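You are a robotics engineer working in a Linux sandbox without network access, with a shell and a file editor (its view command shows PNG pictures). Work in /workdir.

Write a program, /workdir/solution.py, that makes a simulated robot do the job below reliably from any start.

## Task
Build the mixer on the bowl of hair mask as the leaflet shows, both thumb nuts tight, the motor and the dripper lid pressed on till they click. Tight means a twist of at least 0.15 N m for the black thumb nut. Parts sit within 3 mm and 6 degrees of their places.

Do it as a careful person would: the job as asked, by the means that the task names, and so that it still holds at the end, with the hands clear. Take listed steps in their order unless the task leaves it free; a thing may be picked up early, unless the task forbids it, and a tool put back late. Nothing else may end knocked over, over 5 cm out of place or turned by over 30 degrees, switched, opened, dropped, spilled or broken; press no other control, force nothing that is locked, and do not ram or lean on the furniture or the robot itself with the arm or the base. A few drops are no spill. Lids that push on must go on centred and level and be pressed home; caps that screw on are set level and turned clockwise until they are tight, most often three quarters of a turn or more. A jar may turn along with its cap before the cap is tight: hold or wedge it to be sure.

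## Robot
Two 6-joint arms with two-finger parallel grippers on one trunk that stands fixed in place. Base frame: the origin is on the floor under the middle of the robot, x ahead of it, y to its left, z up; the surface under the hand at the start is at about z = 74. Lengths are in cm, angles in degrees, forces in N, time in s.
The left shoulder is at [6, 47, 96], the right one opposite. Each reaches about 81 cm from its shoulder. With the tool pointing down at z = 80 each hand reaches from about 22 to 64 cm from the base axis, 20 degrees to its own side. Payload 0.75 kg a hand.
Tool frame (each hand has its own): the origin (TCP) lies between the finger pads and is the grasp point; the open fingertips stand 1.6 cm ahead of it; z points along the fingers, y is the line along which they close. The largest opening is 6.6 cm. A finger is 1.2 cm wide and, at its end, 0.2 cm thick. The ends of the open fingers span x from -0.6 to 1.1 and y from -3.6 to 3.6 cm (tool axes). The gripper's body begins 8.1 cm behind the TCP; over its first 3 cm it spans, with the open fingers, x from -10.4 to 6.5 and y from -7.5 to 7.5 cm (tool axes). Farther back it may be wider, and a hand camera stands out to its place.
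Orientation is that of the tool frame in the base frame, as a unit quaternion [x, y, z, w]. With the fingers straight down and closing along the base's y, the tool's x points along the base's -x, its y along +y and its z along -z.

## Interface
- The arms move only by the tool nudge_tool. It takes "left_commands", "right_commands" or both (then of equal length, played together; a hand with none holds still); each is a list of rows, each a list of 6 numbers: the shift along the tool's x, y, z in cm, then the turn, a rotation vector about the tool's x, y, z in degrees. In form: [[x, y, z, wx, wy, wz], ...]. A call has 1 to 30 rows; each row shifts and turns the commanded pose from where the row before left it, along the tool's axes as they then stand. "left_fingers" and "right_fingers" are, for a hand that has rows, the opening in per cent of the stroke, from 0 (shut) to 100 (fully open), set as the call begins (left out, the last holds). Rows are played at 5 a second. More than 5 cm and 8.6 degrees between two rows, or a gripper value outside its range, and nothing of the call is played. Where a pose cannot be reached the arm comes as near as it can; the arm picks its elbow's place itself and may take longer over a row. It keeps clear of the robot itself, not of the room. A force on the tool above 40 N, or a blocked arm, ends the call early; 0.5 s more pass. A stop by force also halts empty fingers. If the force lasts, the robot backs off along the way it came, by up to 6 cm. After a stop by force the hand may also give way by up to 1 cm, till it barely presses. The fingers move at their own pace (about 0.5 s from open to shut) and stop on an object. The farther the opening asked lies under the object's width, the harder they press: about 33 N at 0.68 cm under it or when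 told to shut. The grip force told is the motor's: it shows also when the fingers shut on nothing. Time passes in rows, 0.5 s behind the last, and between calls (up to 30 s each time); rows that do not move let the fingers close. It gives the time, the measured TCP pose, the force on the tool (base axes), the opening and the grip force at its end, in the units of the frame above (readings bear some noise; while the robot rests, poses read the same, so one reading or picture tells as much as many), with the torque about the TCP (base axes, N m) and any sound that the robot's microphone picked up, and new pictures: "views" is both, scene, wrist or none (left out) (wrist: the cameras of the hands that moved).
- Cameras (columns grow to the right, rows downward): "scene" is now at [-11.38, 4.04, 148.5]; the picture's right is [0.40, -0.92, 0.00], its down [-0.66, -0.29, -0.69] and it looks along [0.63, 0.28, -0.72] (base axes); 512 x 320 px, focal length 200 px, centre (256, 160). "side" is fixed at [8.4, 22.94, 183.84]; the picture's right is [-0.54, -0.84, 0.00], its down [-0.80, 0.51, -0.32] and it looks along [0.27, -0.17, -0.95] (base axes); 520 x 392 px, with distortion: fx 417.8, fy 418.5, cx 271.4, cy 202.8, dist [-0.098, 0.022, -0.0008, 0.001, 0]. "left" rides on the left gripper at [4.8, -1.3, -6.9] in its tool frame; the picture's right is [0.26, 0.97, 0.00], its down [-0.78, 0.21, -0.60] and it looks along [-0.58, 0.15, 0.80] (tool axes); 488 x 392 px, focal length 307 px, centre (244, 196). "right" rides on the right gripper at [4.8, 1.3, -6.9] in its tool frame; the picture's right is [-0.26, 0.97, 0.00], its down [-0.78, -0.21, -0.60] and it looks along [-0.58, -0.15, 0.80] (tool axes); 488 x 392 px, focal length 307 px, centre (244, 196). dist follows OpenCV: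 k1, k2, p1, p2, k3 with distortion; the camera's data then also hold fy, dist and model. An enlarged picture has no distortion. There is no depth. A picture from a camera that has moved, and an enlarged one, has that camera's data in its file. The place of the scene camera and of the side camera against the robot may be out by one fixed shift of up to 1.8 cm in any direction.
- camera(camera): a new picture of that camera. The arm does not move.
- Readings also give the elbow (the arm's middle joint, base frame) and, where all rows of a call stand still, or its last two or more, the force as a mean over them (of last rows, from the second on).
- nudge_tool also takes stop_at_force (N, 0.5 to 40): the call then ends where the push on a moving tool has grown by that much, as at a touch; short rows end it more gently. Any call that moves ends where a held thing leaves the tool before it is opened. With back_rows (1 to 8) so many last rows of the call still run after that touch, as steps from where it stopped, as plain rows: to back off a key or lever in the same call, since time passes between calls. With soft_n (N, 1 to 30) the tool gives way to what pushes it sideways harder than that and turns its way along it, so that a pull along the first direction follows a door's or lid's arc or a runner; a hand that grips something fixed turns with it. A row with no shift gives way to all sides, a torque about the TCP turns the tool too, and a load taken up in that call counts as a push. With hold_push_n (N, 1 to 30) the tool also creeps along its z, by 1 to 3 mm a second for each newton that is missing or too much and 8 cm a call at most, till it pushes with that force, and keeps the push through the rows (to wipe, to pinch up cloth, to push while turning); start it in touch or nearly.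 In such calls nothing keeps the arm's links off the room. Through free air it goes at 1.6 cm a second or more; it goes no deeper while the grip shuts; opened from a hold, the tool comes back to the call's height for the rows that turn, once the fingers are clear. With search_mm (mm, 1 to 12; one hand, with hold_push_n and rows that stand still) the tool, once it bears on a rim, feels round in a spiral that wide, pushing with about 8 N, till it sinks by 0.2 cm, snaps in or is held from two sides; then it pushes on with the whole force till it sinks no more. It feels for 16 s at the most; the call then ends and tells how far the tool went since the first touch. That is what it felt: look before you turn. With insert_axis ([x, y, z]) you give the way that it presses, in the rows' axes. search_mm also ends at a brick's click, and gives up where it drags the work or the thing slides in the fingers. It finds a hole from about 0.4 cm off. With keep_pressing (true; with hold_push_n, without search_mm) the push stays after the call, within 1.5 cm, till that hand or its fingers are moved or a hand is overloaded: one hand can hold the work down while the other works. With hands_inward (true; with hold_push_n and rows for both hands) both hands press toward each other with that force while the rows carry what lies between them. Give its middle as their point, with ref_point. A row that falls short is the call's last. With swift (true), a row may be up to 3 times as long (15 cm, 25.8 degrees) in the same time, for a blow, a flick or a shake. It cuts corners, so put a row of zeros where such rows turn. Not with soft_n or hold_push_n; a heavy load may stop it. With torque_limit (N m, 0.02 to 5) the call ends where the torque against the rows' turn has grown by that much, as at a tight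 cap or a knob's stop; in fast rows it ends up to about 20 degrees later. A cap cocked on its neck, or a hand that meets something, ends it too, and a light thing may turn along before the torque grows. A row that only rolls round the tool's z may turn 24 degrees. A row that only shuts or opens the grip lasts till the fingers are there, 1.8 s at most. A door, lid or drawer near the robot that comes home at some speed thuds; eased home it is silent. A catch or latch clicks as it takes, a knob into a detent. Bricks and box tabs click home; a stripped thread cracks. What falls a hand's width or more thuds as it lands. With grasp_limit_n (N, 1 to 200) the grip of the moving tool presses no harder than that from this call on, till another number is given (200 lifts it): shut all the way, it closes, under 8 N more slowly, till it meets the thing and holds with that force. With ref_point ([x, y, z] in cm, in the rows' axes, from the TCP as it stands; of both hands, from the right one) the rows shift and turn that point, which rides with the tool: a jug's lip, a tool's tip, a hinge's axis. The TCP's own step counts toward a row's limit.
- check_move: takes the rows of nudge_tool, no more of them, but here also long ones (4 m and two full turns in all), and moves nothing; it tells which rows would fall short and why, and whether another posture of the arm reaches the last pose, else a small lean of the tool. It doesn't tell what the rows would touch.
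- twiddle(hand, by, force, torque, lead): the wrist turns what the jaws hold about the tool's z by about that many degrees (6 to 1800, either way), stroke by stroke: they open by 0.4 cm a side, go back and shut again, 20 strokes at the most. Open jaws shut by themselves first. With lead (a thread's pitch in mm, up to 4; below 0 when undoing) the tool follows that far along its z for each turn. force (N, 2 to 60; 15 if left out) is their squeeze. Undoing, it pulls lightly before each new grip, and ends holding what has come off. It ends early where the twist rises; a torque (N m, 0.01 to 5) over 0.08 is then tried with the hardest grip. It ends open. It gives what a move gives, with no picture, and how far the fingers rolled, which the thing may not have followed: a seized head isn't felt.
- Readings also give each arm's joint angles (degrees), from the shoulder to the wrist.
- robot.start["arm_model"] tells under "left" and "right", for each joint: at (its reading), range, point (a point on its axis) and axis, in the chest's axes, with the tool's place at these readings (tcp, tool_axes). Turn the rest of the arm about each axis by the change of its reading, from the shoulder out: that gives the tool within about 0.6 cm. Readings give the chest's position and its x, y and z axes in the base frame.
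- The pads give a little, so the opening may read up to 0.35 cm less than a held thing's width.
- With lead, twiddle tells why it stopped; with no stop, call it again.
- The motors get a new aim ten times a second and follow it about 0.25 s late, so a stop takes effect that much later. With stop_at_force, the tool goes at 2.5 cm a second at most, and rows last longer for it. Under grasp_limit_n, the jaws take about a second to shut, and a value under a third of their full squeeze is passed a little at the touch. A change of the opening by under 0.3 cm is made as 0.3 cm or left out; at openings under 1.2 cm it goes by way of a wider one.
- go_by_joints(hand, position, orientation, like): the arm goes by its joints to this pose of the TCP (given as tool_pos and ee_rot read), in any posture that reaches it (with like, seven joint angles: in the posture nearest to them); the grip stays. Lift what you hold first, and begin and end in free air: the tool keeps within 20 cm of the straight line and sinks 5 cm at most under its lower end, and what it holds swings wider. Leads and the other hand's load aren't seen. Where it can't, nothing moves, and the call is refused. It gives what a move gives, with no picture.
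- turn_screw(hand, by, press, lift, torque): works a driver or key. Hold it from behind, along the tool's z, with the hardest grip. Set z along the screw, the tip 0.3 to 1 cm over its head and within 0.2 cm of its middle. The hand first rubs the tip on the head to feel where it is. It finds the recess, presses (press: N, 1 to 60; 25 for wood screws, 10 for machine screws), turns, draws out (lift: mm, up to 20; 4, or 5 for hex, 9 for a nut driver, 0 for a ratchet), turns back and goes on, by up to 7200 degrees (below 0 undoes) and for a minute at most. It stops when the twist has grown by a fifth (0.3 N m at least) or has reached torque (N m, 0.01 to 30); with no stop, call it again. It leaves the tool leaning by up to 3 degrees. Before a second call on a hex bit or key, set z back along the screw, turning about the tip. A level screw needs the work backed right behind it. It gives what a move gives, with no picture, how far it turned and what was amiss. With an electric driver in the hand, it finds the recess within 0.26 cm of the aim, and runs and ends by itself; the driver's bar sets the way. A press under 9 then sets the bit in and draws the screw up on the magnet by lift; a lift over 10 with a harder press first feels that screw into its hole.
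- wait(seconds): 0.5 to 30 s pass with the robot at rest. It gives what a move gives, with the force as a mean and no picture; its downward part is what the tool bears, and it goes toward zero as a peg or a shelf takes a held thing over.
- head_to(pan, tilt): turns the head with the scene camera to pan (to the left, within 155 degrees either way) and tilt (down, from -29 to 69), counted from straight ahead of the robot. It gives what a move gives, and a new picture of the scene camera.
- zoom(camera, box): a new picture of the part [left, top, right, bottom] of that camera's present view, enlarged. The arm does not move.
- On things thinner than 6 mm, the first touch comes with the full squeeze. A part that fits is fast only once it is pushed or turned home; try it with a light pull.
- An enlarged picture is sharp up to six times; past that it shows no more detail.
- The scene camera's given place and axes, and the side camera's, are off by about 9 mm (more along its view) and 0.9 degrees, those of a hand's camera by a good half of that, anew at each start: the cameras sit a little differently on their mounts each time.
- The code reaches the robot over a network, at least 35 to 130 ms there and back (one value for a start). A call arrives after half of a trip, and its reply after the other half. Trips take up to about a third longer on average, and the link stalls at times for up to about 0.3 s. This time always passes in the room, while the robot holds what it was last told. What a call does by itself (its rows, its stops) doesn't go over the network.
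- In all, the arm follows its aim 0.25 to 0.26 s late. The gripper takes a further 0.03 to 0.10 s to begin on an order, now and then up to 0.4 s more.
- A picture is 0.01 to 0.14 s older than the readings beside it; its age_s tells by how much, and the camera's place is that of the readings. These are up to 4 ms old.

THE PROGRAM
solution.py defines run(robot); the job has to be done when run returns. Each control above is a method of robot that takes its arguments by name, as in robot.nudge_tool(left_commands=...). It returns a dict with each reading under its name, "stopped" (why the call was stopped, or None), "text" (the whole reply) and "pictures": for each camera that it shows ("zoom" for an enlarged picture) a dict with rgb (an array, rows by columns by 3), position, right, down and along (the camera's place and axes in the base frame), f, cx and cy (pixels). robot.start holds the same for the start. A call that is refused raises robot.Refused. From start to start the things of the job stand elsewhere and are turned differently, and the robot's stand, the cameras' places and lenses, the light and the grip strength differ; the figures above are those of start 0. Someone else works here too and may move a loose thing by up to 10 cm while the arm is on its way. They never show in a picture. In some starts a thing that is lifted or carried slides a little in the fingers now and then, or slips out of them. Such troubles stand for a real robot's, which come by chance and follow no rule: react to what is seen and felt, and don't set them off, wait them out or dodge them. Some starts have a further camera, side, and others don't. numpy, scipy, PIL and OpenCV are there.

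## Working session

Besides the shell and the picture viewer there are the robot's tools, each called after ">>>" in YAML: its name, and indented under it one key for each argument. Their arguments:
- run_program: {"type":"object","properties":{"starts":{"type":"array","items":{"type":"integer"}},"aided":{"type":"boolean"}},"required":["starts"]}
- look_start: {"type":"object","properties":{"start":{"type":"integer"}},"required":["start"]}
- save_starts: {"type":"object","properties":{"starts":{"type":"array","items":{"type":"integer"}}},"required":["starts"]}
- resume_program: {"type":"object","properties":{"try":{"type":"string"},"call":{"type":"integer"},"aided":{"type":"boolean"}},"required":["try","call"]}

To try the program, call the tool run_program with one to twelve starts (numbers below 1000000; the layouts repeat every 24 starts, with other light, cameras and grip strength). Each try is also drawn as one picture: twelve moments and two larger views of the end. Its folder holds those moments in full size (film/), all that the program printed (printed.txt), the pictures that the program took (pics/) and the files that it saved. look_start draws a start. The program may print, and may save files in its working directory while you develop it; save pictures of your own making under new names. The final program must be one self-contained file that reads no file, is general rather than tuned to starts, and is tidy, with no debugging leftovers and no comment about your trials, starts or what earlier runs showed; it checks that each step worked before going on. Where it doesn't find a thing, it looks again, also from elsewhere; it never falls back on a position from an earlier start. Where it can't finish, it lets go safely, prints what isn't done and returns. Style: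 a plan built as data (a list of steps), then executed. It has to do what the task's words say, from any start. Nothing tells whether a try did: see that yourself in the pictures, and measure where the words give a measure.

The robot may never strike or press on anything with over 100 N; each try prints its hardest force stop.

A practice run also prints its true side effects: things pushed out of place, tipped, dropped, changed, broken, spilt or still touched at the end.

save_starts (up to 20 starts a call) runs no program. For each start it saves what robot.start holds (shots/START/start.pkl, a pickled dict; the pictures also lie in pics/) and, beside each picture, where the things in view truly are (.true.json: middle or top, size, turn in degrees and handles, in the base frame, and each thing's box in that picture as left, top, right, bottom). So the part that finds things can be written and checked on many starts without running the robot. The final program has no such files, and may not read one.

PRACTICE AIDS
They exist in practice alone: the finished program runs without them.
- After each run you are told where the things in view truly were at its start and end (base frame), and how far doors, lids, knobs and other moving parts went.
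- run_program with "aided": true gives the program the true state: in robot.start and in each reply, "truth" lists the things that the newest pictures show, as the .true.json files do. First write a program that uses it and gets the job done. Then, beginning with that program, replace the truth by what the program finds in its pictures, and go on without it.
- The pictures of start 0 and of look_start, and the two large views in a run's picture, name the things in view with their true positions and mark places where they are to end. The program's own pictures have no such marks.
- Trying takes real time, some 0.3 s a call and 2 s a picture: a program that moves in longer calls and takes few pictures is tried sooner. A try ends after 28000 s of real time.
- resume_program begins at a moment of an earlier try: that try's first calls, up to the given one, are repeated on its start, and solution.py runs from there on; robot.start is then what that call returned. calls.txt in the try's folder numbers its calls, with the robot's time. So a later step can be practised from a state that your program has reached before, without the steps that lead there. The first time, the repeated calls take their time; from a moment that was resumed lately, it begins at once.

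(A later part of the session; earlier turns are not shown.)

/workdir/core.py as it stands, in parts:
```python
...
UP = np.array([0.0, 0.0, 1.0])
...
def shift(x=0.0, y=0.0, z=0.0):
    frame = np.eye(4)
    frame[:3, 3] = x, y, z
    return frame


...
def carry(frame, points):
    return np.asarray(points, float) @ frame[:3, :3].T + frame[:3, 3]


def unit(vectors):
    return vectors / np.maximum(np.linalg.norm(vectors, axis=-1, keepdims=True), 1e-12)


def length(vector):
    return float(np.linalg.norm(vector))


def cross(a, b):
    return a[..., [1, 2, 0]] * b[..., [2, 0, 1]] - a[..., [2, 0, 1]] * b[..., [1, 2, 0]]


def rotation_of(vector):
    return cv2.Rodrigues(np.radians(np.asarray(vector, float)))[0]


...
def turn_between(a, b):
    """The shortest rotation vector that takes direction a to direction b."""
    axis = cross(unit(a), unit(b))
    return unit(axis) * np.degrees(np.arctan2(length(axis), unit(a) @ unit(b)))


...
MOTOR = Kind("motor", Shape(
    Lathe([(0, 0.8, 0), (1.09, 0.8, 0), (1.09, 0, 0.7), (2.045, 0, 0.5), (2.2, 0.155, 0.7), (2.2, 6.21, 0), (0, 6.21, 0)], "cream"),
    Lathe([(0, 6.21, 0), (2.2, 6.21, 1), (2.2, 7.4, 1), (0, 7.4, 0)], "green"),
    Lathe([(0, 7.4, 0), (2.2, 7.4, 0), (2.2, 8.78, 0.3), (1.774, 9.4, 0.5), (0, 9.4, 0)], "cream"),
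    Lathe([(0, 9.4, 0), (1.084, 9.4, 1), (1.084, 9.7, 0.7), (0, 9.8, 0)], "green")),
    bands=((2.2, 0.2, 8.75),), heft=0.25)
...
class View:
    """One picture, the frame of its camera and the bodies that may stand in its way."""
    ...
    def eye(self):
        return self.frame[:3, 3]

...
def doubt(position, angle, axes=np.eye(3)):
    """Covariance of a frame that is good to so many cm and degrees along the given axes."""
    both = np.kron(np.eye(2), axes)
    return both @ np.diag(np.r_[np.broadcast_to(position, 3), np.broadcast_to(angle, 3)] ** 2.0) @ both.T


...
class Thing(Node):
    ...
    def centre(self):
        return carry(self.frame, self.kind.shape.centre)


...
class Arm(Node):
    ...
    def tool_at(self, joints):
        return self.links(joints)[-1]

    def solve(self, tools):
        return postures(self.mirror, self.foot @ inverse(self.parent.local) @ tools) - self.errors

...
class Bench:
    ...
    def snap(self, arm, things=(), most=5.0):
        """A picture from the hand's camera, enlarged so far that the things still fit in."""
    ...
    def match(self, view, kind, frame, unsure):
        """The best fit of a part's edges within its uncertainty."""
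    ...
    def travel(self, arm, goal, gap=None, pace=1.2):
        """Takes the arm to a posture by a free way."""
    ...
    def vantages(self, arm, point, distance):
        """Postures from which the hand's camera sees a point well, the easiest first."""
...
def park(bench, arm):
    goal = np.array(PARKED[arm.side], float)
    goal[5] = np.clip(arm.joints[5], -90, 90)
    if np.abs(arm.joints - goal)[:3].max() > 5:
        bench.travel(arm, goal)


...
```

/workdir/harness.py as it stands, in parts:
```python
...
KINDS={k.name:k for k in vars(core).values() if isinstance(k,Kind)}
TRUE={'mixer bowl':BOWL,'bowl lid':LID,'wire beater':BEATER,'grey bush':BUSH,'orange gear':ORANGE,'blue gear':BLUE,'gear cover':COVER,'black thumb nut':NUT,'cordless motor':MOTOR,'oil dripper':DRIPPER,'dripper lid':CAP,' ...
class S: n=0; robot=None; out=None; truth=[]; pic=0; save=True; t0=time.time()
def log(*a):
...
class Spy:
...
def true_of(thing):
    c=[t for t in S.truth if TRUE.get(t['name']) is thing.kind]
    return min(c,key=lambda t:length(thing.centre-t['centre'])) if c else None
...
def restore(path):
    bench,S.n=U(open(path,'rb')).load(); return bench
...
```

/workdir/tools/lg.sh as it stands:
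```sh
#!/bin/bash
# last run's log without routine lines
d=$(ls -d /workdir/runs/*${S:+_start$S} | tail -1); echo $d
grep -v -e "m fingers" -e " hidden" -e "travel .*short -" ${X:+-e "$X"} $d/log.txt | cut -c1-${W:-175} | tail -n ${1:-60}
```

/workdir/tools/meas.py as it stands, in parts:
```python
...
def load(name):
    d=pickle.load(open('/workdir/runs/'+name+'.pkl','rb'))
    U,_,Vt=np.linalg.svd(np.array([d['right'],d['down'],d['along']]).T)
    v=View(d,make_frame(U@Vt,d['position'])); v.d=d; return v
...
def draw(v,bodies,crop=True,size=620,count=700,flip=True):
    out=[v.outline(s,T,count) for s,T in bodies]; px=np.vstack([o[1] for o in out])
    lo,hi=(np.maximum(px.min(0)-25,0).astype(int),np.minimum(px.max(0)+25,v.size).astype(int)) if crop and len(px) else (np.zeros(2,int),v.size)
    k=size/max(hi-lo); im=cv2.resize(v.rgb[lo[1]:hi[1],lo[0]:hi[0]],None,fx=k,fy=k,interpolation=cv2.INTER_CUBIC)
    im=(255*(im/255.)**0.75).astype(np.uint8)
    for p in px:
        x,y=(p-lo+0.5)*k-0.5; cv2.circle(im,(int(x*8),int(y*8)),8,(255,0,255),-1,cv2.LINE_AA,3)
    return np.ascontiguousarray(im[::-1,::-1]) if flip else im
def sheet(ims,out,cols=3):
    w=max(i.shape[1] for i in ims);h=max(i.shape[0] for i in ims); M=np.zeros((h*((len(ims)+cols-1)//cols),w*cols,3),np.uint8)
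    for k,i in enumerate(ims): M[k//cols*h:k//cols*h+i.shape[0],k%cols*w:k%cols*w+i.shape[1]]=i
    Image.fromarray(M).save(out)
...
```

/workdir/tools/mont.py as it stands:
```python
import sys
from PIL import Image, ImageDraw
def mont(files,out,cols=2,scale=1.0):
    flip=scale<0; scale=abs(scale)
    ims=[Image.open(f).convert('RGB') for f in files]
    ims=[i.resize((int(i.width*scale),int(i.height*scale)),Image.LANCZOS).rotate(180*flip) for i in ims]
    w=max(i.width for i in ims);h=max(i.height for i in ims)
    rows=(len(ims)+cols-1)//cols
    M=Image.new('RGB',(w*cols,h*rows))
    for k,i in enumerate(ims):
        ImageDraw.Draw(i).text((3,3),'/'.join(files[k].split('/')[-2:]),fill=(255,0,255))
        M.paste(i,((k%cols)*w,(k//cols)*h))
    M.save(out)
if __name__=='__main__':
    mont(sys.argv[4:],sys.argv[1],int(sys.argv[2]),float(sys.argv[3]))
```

```bash
cd /workdir; tools/lg.sh 300 | sed 's/  */ /g; s/\[ /[/g' | grep -v "m l beater\|m l lid" | awk '!/sink/ || NR%2==0' | cut -c1-140
```

```text
/workdir/runs/021_start0
 149 m l bush score 0.57 seen 278 step [0.25 -0.11 -0.09 22.43 -42.8 -5.36] chi 5 true [0.22 -0.08 -0.35] tilt 48.3/49
 151 m l bush score 0.72 seen 286 step [0.01 0. 0.4 0.71 0.08 -0.23] chi 6 true [0.21 0.04 -0.17] tilt 48.5/49
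 151 PICK left bush pitch -45 w 2.2 at [28.01 43.24 74.73]
 153 m l bush score 0.66 seen 257 step [-0.05 -0.05 0.16 0.08 -0.13 -0.1 ] chi 2 true [0.23 0.08 -0.12] tilt 48.6/49
 156 settle [0.03 0.01 -0.06 0.14 0.09 -0.02]
 158 fingers left 0 -> 2.04 33.4
 160 m l bush score 0.71 seen 220 step [-0.02 -0.04 0.09 -0.03 -0. -0.05] chi 0 true [0.18 0.04 -0.02] tilt 48.5/49
 160 STAGE left [31.5 8.5 74. ]
 162 m l bush score 0.69 seen 220 step [0. 0.01 0.03 -0. 0.01 0.01] chi 0 true [0.24 -0.09 0.02] tilt 0.8/1
 165 settle [-0.07 -0.01 -0. -0.02 0.14 -0.08]
 167 fingers left 3.2 -> 3.26 0.1
 170 m l bush score 0.70 seen 241 step [0.34 -0.16 0.04 -0.71 -0.36 0.2 ] chi 2 true [0.1 0.05 0. ] tilt 0.8/0
 172 m l bush score 0.79 seen 263 step [0.03 -0.02 0.02 0.49 0.08 -0.06] chi 2 true [0.13 0.03 0.01] tilt 0.4/0
 172 PICK left bush pitch 0 w 2.2 at [31.73 8.33 74.71]
 174 m l bush score 0.55 seen 255 step [-0.02 0.02 0.03 -0.1 0.34 -0.44] chi 2 true [0.12 0.04 0.01] tilt 0.3/0
 176 settle [-0. 0.01 -0. 0.18 -0.1 -0.12]
 178 fingers left 0 -> 2.04 32.6
 180 m l bush score 0.76 seen 219 step [-0.02 0.02 0. -0.08 0.12 0. ] chi 0 true [0.09 0.03 0.05] tilt 0.4/0
 180 FIT left bush 1 pitch 0
 183 settle [-0.06 0.06 0.02 0.02 0.13 -0.01]
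 184 m l bush score 0.73 seen 219 step [-0. 0. 0. 0.04 -0.01 0. ] chi 0 true [0.15 0.01 -0.01] tilt 0.1/0
 186 settle [0.03 0.01 -0.01 -0.09 -0.09 0.07]
 187 sink to 2.84 at 2.82 aside [0. 0.] off [-0.1 -0.09 -0. -0.09 -0.09 -0.13] F [-0.8, 0.8, 4.2] gap 2.04
 189 sink to 1.92 at 1.99 aside [0. 0.] off [0.04 -0.05 -0. -0.19 -0.07 0.11] F [-9.0, 6.2, 1.3] gap 2.04
 191 sink to 1.02 at 1.04 aside [0. 0.] off [-0.03 0.02 -0. -0.04 0.01 0.03] F [-4.8, 3.4, 3.1] gap 2.04
 193 sink to 0.12 at 0.37 aside [0. 0.] off [0.04 -0.05 0. -0.03 -0. -0.17] F [2.6, -1.0, 7.9] gap 2.04
 196 settle [-0.01 0.01 0.01 -0.07 -0.11 0.05]
 197 sink to -0.08 at 0.53 aside [0.08 0.08] off [0.17 -0.1 0. -0.38 -0.38 -0.06] F [1.6, -2.0, 13.0] gap 2.04
 200 settle [-0.08 -0.01 -0.06 0.1 0.44 0.04]
 201 sink to 0.08 at 0.52 aside [-0.08 0.08] off [0.13 -0.12 0. -0.24 -0.3 0.05] F [5.5, -2.6, 10.5] gap 2.04
 204 settle [0.11 -0.08 0.1 -0.13 -0.32 0.15]
 205 sink to 0.07 at 0.55 aside [-0.08 -0.08] off [0.11 -0.08 0. -0.41 -0.48 0.06] F [7.1, -4.1, 11.3] gap 2.04
 208 settle [-0.02 0.07 -0.09 -0.1 -0.21 0.3 ]
 209 sink to 0.10 at 0.54 aside [0.08 -0.08] off [0.09 0.01 0. -0.13 -0.33 0.05] F [-6.7, 4.3, 4.4] gap 2.04
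 212 settle [-0.02 -0. 0.02 -0.04 0. -0.08]
 213 sink to 0.09 at 0.55 aside [0.22 0. ] off [0.04 0. 0. -0.21 -0.19 0.04] F [-1.0, -0.3, 10.0] gap 2.04
 216 settle [-0.09 0.05 -0.17 0.21 0.41 0.14]
 217 sink to 0.10 at 0.54 aside [0.16 0.16] off [0.04 -0.02 -0. -0.07 -0.11 -0.06] F [6.2, -4.3, 11.0] gap 2.04
 220 settle [-0.18 0.04 -0.29 0.04 0.21 -0.06]
 221 sink to 0.01 at 0.49 aside [0. 0.22] off [0.17 -0.1 -0. -0.38 -0.38 0.17] F [-6.3, 2.7, 3.5] gap 2.04
 224 settle [0.08 -0.03 0.17 -0.28 -0.05 -0.21]
 225 sink to 0.04 at 0.34 aside [-0.16 0.16] off [0.08 -0.02 -0. -0.45 -0.24 -0.15] F [2.8, -1.2, 4.5] gap 2.04
 228 settle [0.07 -0.04 0.1 -0.1 -0.21 -0.06]
 229 sink to -0.11 at 0.07 aside [-0.22 0. ] off [0.09 0.1 -0. -0.01 -0.36 -0.04] F [1.9, -0.6, 4.9] gap 2.04
 232 fingers left 3.2 -> 3.22 0.0
 235 m l bush score 0.69 seen 225 step [0.12 0. -0.07 -0. 0.38 -0.06] chi 1 true [0.08 -0.02 0.06] tilt 0.4/0
 235 CHECKPOINT bush 1 call 235 real 194 cpu 6
 237 m l bush score 0.83 seen 157 step [0.02 -0.01 -0.01 -0.05 -0.03 -0.05] chi 0 true [0.1 -0.02 0.05] tilt 0.4/0
 239 m l bush score 0.80 seen 225 step [0.12 -0.05 -0.01 -0.98 0.55 -0.04] chi 10 true [0.12 -0.04 0. ] tilt 0.8/0
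 241 m l bush score 0.73 seen 259 step [-0.01 0.01 0.04 0.61 -0.63 -0.12] chi 10 true [0.1 -0.03 0. ] tilt 0.3/0
 241 PICK left bush pitch 0 w 2.2 at [41.7 59.77 75.5 ]
 243 m l bush score 0.66 seen 254 step [-0.01 0.02 -0. 0.25 -0.15 -0.11] chi 2 true [0.09 -0. -0. ] tilt 0.2/0
 245 settle [-0.04 0. 0.02 0.03 -0.01 0.1 ]
 247 fingers left 0 -> 2.0 32.8
 249 m l bush score 0.70 seen 218 step [0.04 0. 0.01 0.12 -0.24 0. ] chi 0 true [0.11 0.08 0.03] tilt 0.3/0
 249 FIT left bush 2 pitch 0
 253 settle [-0.05 0.03 -0.04 0.07 0.19 0.03]
 254 m l bush score 0.77 seen 218 step [-0. 0. 0. 0. 0.03 0. ] chi 0 true [0.11 0.01 0.03] tilt 0.0/0
 255 m FAIL l beater score 0.31 seen 16 step [0.01 0.02 -0. -0.05 0.02 0.03] chi 1 true [0.11 -0.03 -0.01] tilt 0.4/0
 259 settle [0.07 -0.08 0.21 -0.01 -0.06 0.04]
 260 sink to 3.06 at 2.96 aside [0. 0.] off [0.09 -0.02 -0. -0.3 0.11 -0.19] F [0.8, -0.8, 4.8] gap 2.0
 262 sink to 2.03 at 1.99 aside [0. 0.] off [0.03 -0.04 -0. -0.25 -0.05 0. ] F [1.9, -0.7, 4.4] gap 2.0
 264 sink to 1.00 at 0.85 aside [0. 0.] off [0.06 -0.05 0. -0.18 0.04 0.04] F [1.7, -0.6, 4.3] gap 2.0
 266 sink to -0.05 at 0.42 aside [0. 0.] off [0.15 -0.11 0. -0.36 -0.25 0.15] F [4.1, -2.9, 14.0] gap 2.0
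 269 settle [-0.01 -0.03 -0.22 -0.14 -0.12 0.05]
 270 sink to -0.05 at 0.06 aside [0.08 0.08] off [0.05 -0.11 0. -0.1 -0.28 -0.03] F [0.2, -0.1, 6.7] gap 2.0
 273 fingers left 3.2 -> 3.22 0.0
 276 m l bush score 0.61 seen 226 step [-0.18 0.05 -0.02 -0.06 0.48 -0.12] chi 1 true [0.06 0.02 0.02] tilt 0.4/0
 276 CHECKPOINT bush 2 call 276 real 271 cpu 8
 278 m l bush score 0.82 seen 153 step [-0.02 0.02 0.03 -0.08 -0.02 -0.08] chi 0 true [0.09 0.02 0.02] tilt 0.4/0
 278 m l bush score 0.79 seen 159 step [0. -0.01 -0.02 -0.03 0.03 -0.01] chi 0 true [0.09 -0.01 0.05] tilt 0.4/0
 281 m r orange gear score 0.71 seen 454 step [-0.07 -0.34 1.15 0.17 -0.22 4.02] chi 34 true [-0.02 -0.04 0.07] tilt 0.3/0
 281 m r motor score 0.79 seen 15 step [0.11 -0.04 0.11 -0.53 0.79 -9.79] chi 3 true [0.14 0.14 0.1 ] tilt 89.4/90
 283 m r orange gear score 0.78 seen 426 step [-0.1 -0.87 0.49 -0.05 0.03 0.05] chi 49 true [-0.29 0.11 0.09] tilt 0.3/0
 283 PICK right orange gear pitch -15 w 1.674 at [57.61 -23.69 75.69]
 285 m FAIL r orange gear score 0.80 seen 405 step [0.06 0.37 0.73 0.29 -0.04 -0.01] chi 73 true [-0.29 0.11 0.09] tilt 0.3/0
 285 m r orange gear score 0.80 seen 405 step [0.06 0.37 0.73 0.32 -0.05 -0.01] chi 40 true [-0.32 0.46 0.21] tilt 0.6/0
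 287 settle [-0.01 -0.01 -0.03 -0.07 0.08 -0.32]
 289 fingers right 0 -> 1.63 31.9
 291 m r orange gear score 0.68 seen 332 step [0.03 0.17 0.28 -0.03 -0.1 0.67] chi 7 true [-0.29 0.58 0.41] tilt 0.8/1
 291 PASS right [75, 75, -75, -75, 75, -75, -75, 75]
 291 travel right [42. 11. 75. 33. 67. 133.] short 0.8
 294 m r orange gear score 0.62 seen 332 step [0.02 -0.02 0.09 -0.05 0.03 0.1 ] chi 1 true [-0.32 -0.08 0.63] tilt 24.9/24
 295 m l orange gear score 0.75 seen 131 step [0.23 1.01 -0.35 -0.42 -0.24 -0.06] chi 29 true [-0.37 0.56 0.33] tilt 24.4/24
 297 m l orange gear score 0.76 seen 71 step [0.05 -0.04 -0.12 -0.19 0.38 -0.78] chi 7 true [-0.27 0.62 0.23] tilt 24.2/24
 300 settle [0.04 -0.01 -0.11 0.27 -0.07 -0.22]
 302 fingers left 0 -> 0.0 22.9
 303 fingers left 5.3 -> 5.33 0.1
```

```bash
cd /workdir; python3 tools/mont.py v/a.png 4 0.9 runs/021_start0/m/028[135]_or* runs/021_start0/m/0291_or*; grep "true" runs/021_start0/log.txt | grep motor | cut -c1-200
```

```text
 281   m r motor score 0.79 seen 15 step [ 0.11 -0.04  0.11 -0.53  0.79 -9.79] chi 3 true [0.14 0.14 0.1 ] tilt 89.4/90
```

View /workdir/v/a.png

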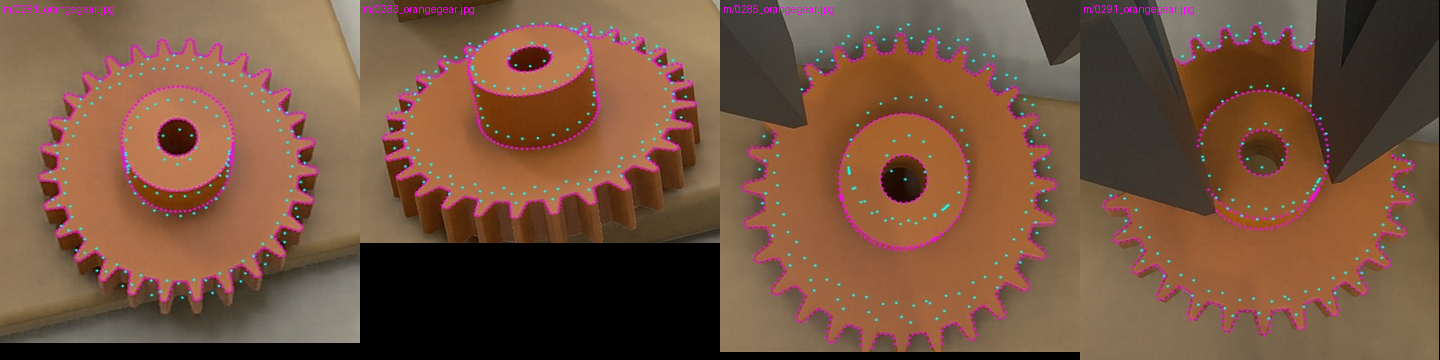

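```bash
cd /workdir; cat > solution.py <<'E'
import sys; sys.path.insert(0,'/workdir')
from exp0 import *
def run(robot):
    robot=Spy(robot); b=restore('/workdir/runs/021_start0/ck/bush 2.pkl'); a=b.right; park(b,b.left); out=[]
    for t in b.things:
        if t.kind in (ORANGE,BLUE,NUT,MOTOR,DRIPPER,CAP,PIN) and not (t.kind is ORANGE and t.centre[0]<40) and not (t.kind is NUT and t.centre[0]>50):
            if t.kind is DRIPPER: park(b,b.right); a=b.left
            elif a is b.left: park(b,b.left); a=b.right
            opts=b.vantages(a,t.centre,11+t.kind.shape.radius); s=unit((a.tool_at(opts)@a.lens)[:,:3,3]-t.centre); d=np.linspace(9,8,len(opts))
            for i in range(5):
                k=d.argmax(); d=np.minimum(d,np.linalg.norm(s-s[k],axis=1)); b.travel(a,opts[k],6.6); v=b.snap(a,[t],6)
                out.append((t.kind.name,dict(rgb=v.rgb,f=v.f,cx=v.centre[0]+.5,cy=v.centre[1]+.5),v.frame,t.frame,true_of(t),a.side,a.joints))
    pickle.dump(out,open('views.pkl','wb'))
E
sed -n 40,65p tools/models.py | cut -c1-250
```

```text
    return Shape(Lathe([(0,z1,0),(.75,z1,1),(.75,7.2-c,.7),(r1,7.2,.7),(0,7.2,0)],'red'),box((-w,w),(-w,w),(zb,z1),'wood'))
pin.p=dict(z1=5.55,c=.15,r1=.6,w=1.0,zb=-.25); pin.z=-3.6
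def cover(a,y1,w,y2,y3,b,y4,b2,h,hy,hr,cx,cy,ro,ri,rh,cz):
    return Shape(prism([(-a,y1),(a,y1),(w,y2),(w,y3),(b2,y4),(-b,y4),(-w,y3),(-w,y2)],0,h,'green'),
       Lathe([(ri,h,0),(ro,h,.5),(ro,4.8,1),(ri,4.8,1)],'green',shift(cx,cy)),circle(cx,cy,h,rh),circle(cx,cy,h,ri,.5),circle(5.5,hy,h,hr),circle(-5.5,hy,h,hr))
cover.p=dict(a=4.6,y1=-3.0,w=6.6,y2=-1.2,y3=2.4,b=2.9,y4=6.2,b2=3.2,h=3.3,hy=.4,hr=.36,cx=1.2,cy=3.72,ro=2.6,ri=2.28,rh=.95,cz=0); cover.z=-2.4; cover.y=-1.7
if __name__=='__main__':
    jobs={'cover':('gear cover',['0/gear_cover','4/gear_cover']),'lid':('bowl lid',['0/bowl_lid']),'bowl':('mixer bowl',['0/mixer_bowl','16/mixer_bowl']),'beater':('wire beater',['0/wire_beater','3/wire_beater']),'bush':('grey bush',['0/grey_bush','4
      'orange':('orange gear',['0/orange_gear']),'blue':('blue gear',['0/blue_gear','4/blue_gear']),'nut':('black thumb nut',['0/black_nut','14/black_nut']),'motor':('cordless motor',['0/cordless_motor','4/cordless_motor','6/cordless_motor']),
      'dripper':('oil dripper',['4/oil_dripper','14/oil_dripper']),'cap':('dripper lid',['0/dripper_lid','6/dripper_lid']),'pin':('red drip pin',['0/red_pin'])}
    import os
    ims=[]
    for nm in sys.argv[1:]:
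        mk=globals()[nm]; tn,files=jobs[nm]; obs=[]; sh=mk(**mk.p)
        for f in files:
            for k in '012':
                if not os.path.exists('/workdir/runs/008_start'+f+k+'.pkl'): continue
                v=load('008_start'+f+k); t=truth(v,tn); c=np.array(t['centre'])
                if t['tilt'] in (0,180): Rs=[turn(2,t['yaw']+d)@turn(0,t['tilt']) for d in ((-4,-2,0,2,4,6) if nm in('orange','blue','lid','bowl','beater','cover') else (0,))]
                else: Rs=[turn(2,a)@turn(1,t['tilt'])@turn(2,45) for a in range(0,360,8)]
                Ts=[shift(*(c+d*unit(c-v.eye)))@R@shift(0,getattr(mk,'y',0),mk.z) for R in Rs for d in ((-.7,0,.7) if len(Rs)<10 else (0,))]
                ft=slide(v,sh,Ts,rad=int(v.f*0.08)); obs.append([v,ft.frame]); print(f+k,'%.2f'%ft.score,end='; ')
        p=tune(mk,mk.p,obs,fixed={'cover':['hy','cz'],'bush':['R'],'nut':['R'],'orange':['tip'],'blue':['tip'],'bowl':['R','px']}.get(nm,()),rounds=(8,8,6,6,4,3,2,2)); sh=mk(**p)
        print(nm,['%.2f'%fit_edges([v],sh,T,firmness(1,3),(2,)).score for v,T in obs])
        ims+=[draw(v,[(sh,T)],size=int(os.environ.get('SZ',260))) for v,T in obs[1:]]
    sheet(ims,'/workdir/v/a.png',int(os.environ.get('COLS',5)))
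```

>>> resume_program:
  try: "021_start0"
  call: 276
  aided: true

```text
start 0: the program crashed; ended at 419 s after 1 calls; force stops 0; side effects: none; picture: runs/022_start0/film.png
truly, at the start (base frame, cm): mixer bowl middle [46.6, 19.0, 78.4], turned -99.0 degrees; wire beater middle [34.2, 56.9, 80.0], turned -25.0 degrees; orange gear middle [33.9, -25.6, 75.4], turned 122.0 degrees; wire beater middle [35.0, 37.4, 80.0], turned -135.0 degrees; grey bush middle [41.6, 59.8, 75.5], turned -95.0 degrees; orange gear middle [57.9, -23.8, 75.6], turned 105.0 degrees; bowl lid middle [50.5, 39.7, 77.5], turned 78.0 degrees; blue gear middle [37.4, -6.7, 76.1], turned 91.0 degrees; gear cover middle [45.4, -6.2, 77.2], turned -92.0 degrees; oil dripper middle [57.8, 2.2, 77.1], turned 139.0 degrees; red drip pin middle [57.3, -18.1, 78.7], turned -92.0 degrees; black thumb nut middle [55.7, -14.8, 75.8], turned -109.0 degrees; black thumb nut middle [37.0, -1.3, 75.8], turned -4.0 degrees; cordless motor middle [47.2, -23.2, 77.0], turned 74.0 degrees; dripper lid middle [60.6, -12.1, 75.5], turned -97.0 degrees; parts board middle [46.5, -11.7, 77.3], turned -92.0 degrees
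truly, at the end (base frame, cm): mixer bowl middle [46.6, 18.9, 78.4], turned -99.0 degrees; wire beater middle [47.0, 21.1, 80.5], turned -69.0 degrees; orange gear middle [33.9, -25.6, 75.4], turned 122.0 degrees; wire beater middle [46.4, 16.7, 80.5], turned -158.0 degrees; grey bush middle [46.5, 16.7, 83.5], turned -175.0 degrees; orange gear middle [57.9, -23.8, 75.6], turned 105.0 degrees; bowl lid middle [46.8, 18.9, 84.7], turned 82.0 degrees; blue gear middle [37.4, -6.7, 76.1], turned 91.0 degrees; gear cover middle [45.4, -6.2, 77.2], turned -92.0 degrees; oil dripper middle [57.8, 2.2, 77.1], turned 139.0 degrees; red drip pin middle [57.3, -18.1, 78.7], turned -92.0 degrees; black thumb nut middle [55.7, -14.8, 75.8], turned -109.0 degrees; black thumb nut middle [37.0, -1.3, 75.8], turned -4.0 degrees; cordless motor middle [47.2, -23.2, 77.0], turned 74.0 degrees; dripper lid middle [60.6, -12.1, 75.5], turned -97.0 degrees; parts board middle [44.6, 50.5, 75.4], turned -91.0 degrees
Traceback (most recent call last):
  File "solution.py", line 11, in run
    k=d.argmax(); d=np.minimum(d,np.linalg.norm(s-s[k],axis=1)); b.travel(a,opts[k],6.6); v=b.snap(a,[t],6)
ValueError: attempt to get argmax of an empty sequence
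```

```bash
cd /workdir; sed -i 's/11+t.kind.shape.radius/15+t.kind.shape.radius/' solution.py
```

```text
(no output)
```

>>> resume_program:
  try: "021_start0"
  call: 276
  aided: true

```text
start 0: the program ran to its end; ended at 586 s after 78 calls; force stops 0; side effects: none; picture: runs/023_start0/film.png
truly, at the start (base frame, cm): mixer bowl middle [46.6, 19.0, 78.4], turned -99.0 degrees; wire beater middle [34.2, 56.9, 80.0], turned -25.0 degrees; orange gear middle [33.9, -25.6, 75.4], turned 122.0 degrees; wire beater middle [35.0, 37.4, 80.0], turned -135.0 degrees; grey bush middle [41.6, 59.8, 75.5], turned -95.0 degrees; orange gear middle [57.9, -23.8, 75.6], turned 105.0 degrees; bowl lid middle [50.5, 39.7, 77.5], turned 78.0 degrees; blue gear middle [37.4, -6.7, 76.1], turned 91.0 degrees; gear cover middle [45.4, -6.2, 77.2], turned -92.0 degrees; oil dripper middle [57.8, 2.2, 77.1], turned 139.0 degrees; red drip pin middle [57.3, -18.1, 78.7], turned -92.0 degrees; black thumb nut middle [55.7, -14.8, 75.8], turned -109.0 degrees; black thumb nut middle [37.0, -1.3, 75.8], turned -4.0 degrees; cordless motor middle [47.2, -23.2, 77.0], turned 74.0 degrees; dripper lid middle [60.6, -12.1, 75.5], turned -97.0 degrees; parts board middle [46.5, -11.7, 77.3], turned -92.0 degrees
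truly, at the end (base frame, cm): mixer bowl middle [46.6, 18.9, 78.4], turned -99.0 degrees; wire beater middle [47.0, 21.1, 80.5], turned -69.0 degrees; grey bush middle [47.1, 21.1, 83.5], turned 102.0 degrees; orange gear middle [33.9, -25.6, 75.4], turned 122.0 degrees; wire beater middle [46.4, 16.7, 80.5], turned -158.0 degrees; grey bush middle [46.5, 16.7, 83.5], turned -175.0 degrees; orange gear middle [57.9, -23.8, 75.6], turned 105.0 degrees; bowl lid middle [46.8, 18.9, 84.7], turned 82.0 degrees; blue gear middle [37.4, -6.7, 76.1], turned 91.0 degrees; gear cover middle [45.4, -6.2, 77.2], turned -92.0 degrees; oil dripper middle [57.8, 2.2, 77.1], turned 139.0 degrees; red drip pin middle [57.3, -18.1, 78.7], turned -92.0 degrees; black thumb nut middle [55.7, -14.8, 75.8], turned -109.0 degrees; black thumb nut middle [37.0, -1.3, 75.8], turned -4.0 degrees; cordless motor middle [47.2, -23.2, 77.0], turned 74.0 degrees; dripper lid middle [60.6, -12.1, 75.5], turned -97.0 degrees
```

```bash
cd /workdir; cat > tools/scale.py <<'E'
import sys; sys.path.insert(0,'/workdir'); sys.path.insert(0,'/workdir/tools')
from harness import *
from meas import draw,sheet
D=pickle.load(open('/workdir/runs/023_start0/views.pkl','rb')); ims=[]
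for name in dict.fromkeys(d[0] for d in D):
    k=KINDS[name]; res=[]
    for _,pic,cam,T,tr,side,q in [d for d in D if d[0]==name]:
        v=View(pic,cam); c=carry(T,k.shape.centre); ax=rotation_of(turn_between(UP,c-v.eye))
        best=None
        for dz in (-2,-1,0,1):
            T0=shift(*(dz*unit(c-v.eye)))@T
            f=Bench.match(None,v,k,T0,doubt((.3,.3,.7),0,ax)+doubt(0,(2,2,8) if k is not MOTOR else 7.9))
            if best is None or f.score>best.score: best=f
        res.append((v,best,carry(best.frame,k.shape.centre)))
    good=[r for r in res if r[1].score>.35]
    A=sum(np.eye(3)-np.outer(unit(c-v.eye),unit(c-v.eye)) for v,f,c in good); X=np.linalg.solve(A,sum((np.eye(3)-np.outer(unit(c-v.eye),unit(c-v.eye)))@v.eye for v,f,c in good))
    print(name,'X',X,'true',tr and tr['centre'],'scores',np.array([f.score for v,f,c in res]),'scale',np.array([100*length(X-v.eye)/length(c-v.eye) for v,f,c in res]).round(1),'miss',np.array([length(cross(X-v.eye,unit(c-v.eye))) for v,f,c in res]))
    ims+=[draw(v,[(k.shape,f.frame)],size=250) for v,f,c in res[1:3]]
sheet(ims,'/workdir/v/a.png',7)
E
sed -i 's/^class S: n=0; robot=None; out=None; truth=\[\]; pic=0; save=True/class S: n=0; robot=None; out=None; truth=[]; pic=0; save="runs" in os.getcwd()/' harness.py; python3 tools/scale.py
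```

```text
orange gear X [ 57.928 -23.723  75.668] true [57.9, -23.8, 75.6] scores [0.728 0.747 0.672 0.757 0.724] scale [107.2 107.5 107.  108.  107.3] miss [0.029 0.007 0.026 0.079 0.037]
blue gear X [37.297 -6.674 76.07 ] true [37.4, -6.7, 76.1] scores [0.627 0.616 0.599 0.648 0.58 ] scale [111.3 110.3 110.4 111.2 111.1] miss [0.019 0.013 0.013 0.017 0.012]
dripper X [57.932  2.119 77.082] true [57.8, 2.2, 77.1] scores [0.633 0.605 0.583 0.731 0.516] scale [100.3 100.1  99.9  99.6  98.9] miss [0.009 0.021 0.032 0.06  0.048]
drip pin X [ 57.272 -18.036  78.869] true [57.3, -18.1, 78.7] scores [0.73  0.294 0.441 0.405 0.506] scale [99.4 98.8 98.4 98.6 98.8] miss [0.076 0.128 0.082 0.093 0.045]
thumb nut X [36.854 -1.249 75.96 ] true [37.0, -1.3, 75.8] scores [0.533 0.601 0.569 0.593 0.556] scale [ 99.8 100.6  99.9 100.6 100.2] miss [0.007 0.031 0.014 0.008 0.018]
motor X [ 47.275 -23.131  77.078] true [47.2, -23.2, 77.0] scores [0.765 0.752 0.844 0.76  0.748] scale [100.4 100.4 100.4 100.5 100.8] miss [0.034 0.015 0.006 0.026 0.011]
dripper lid X [ 60.541 -11.995  75.716] true [60.6, -12.1, 75.5] scores [0.889 0.919 0.91  0.864 0.891] scale [100.  100.1 100.1 100.  100.1] miss [0.012 0.012 0.014 0.008 0.023]
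```

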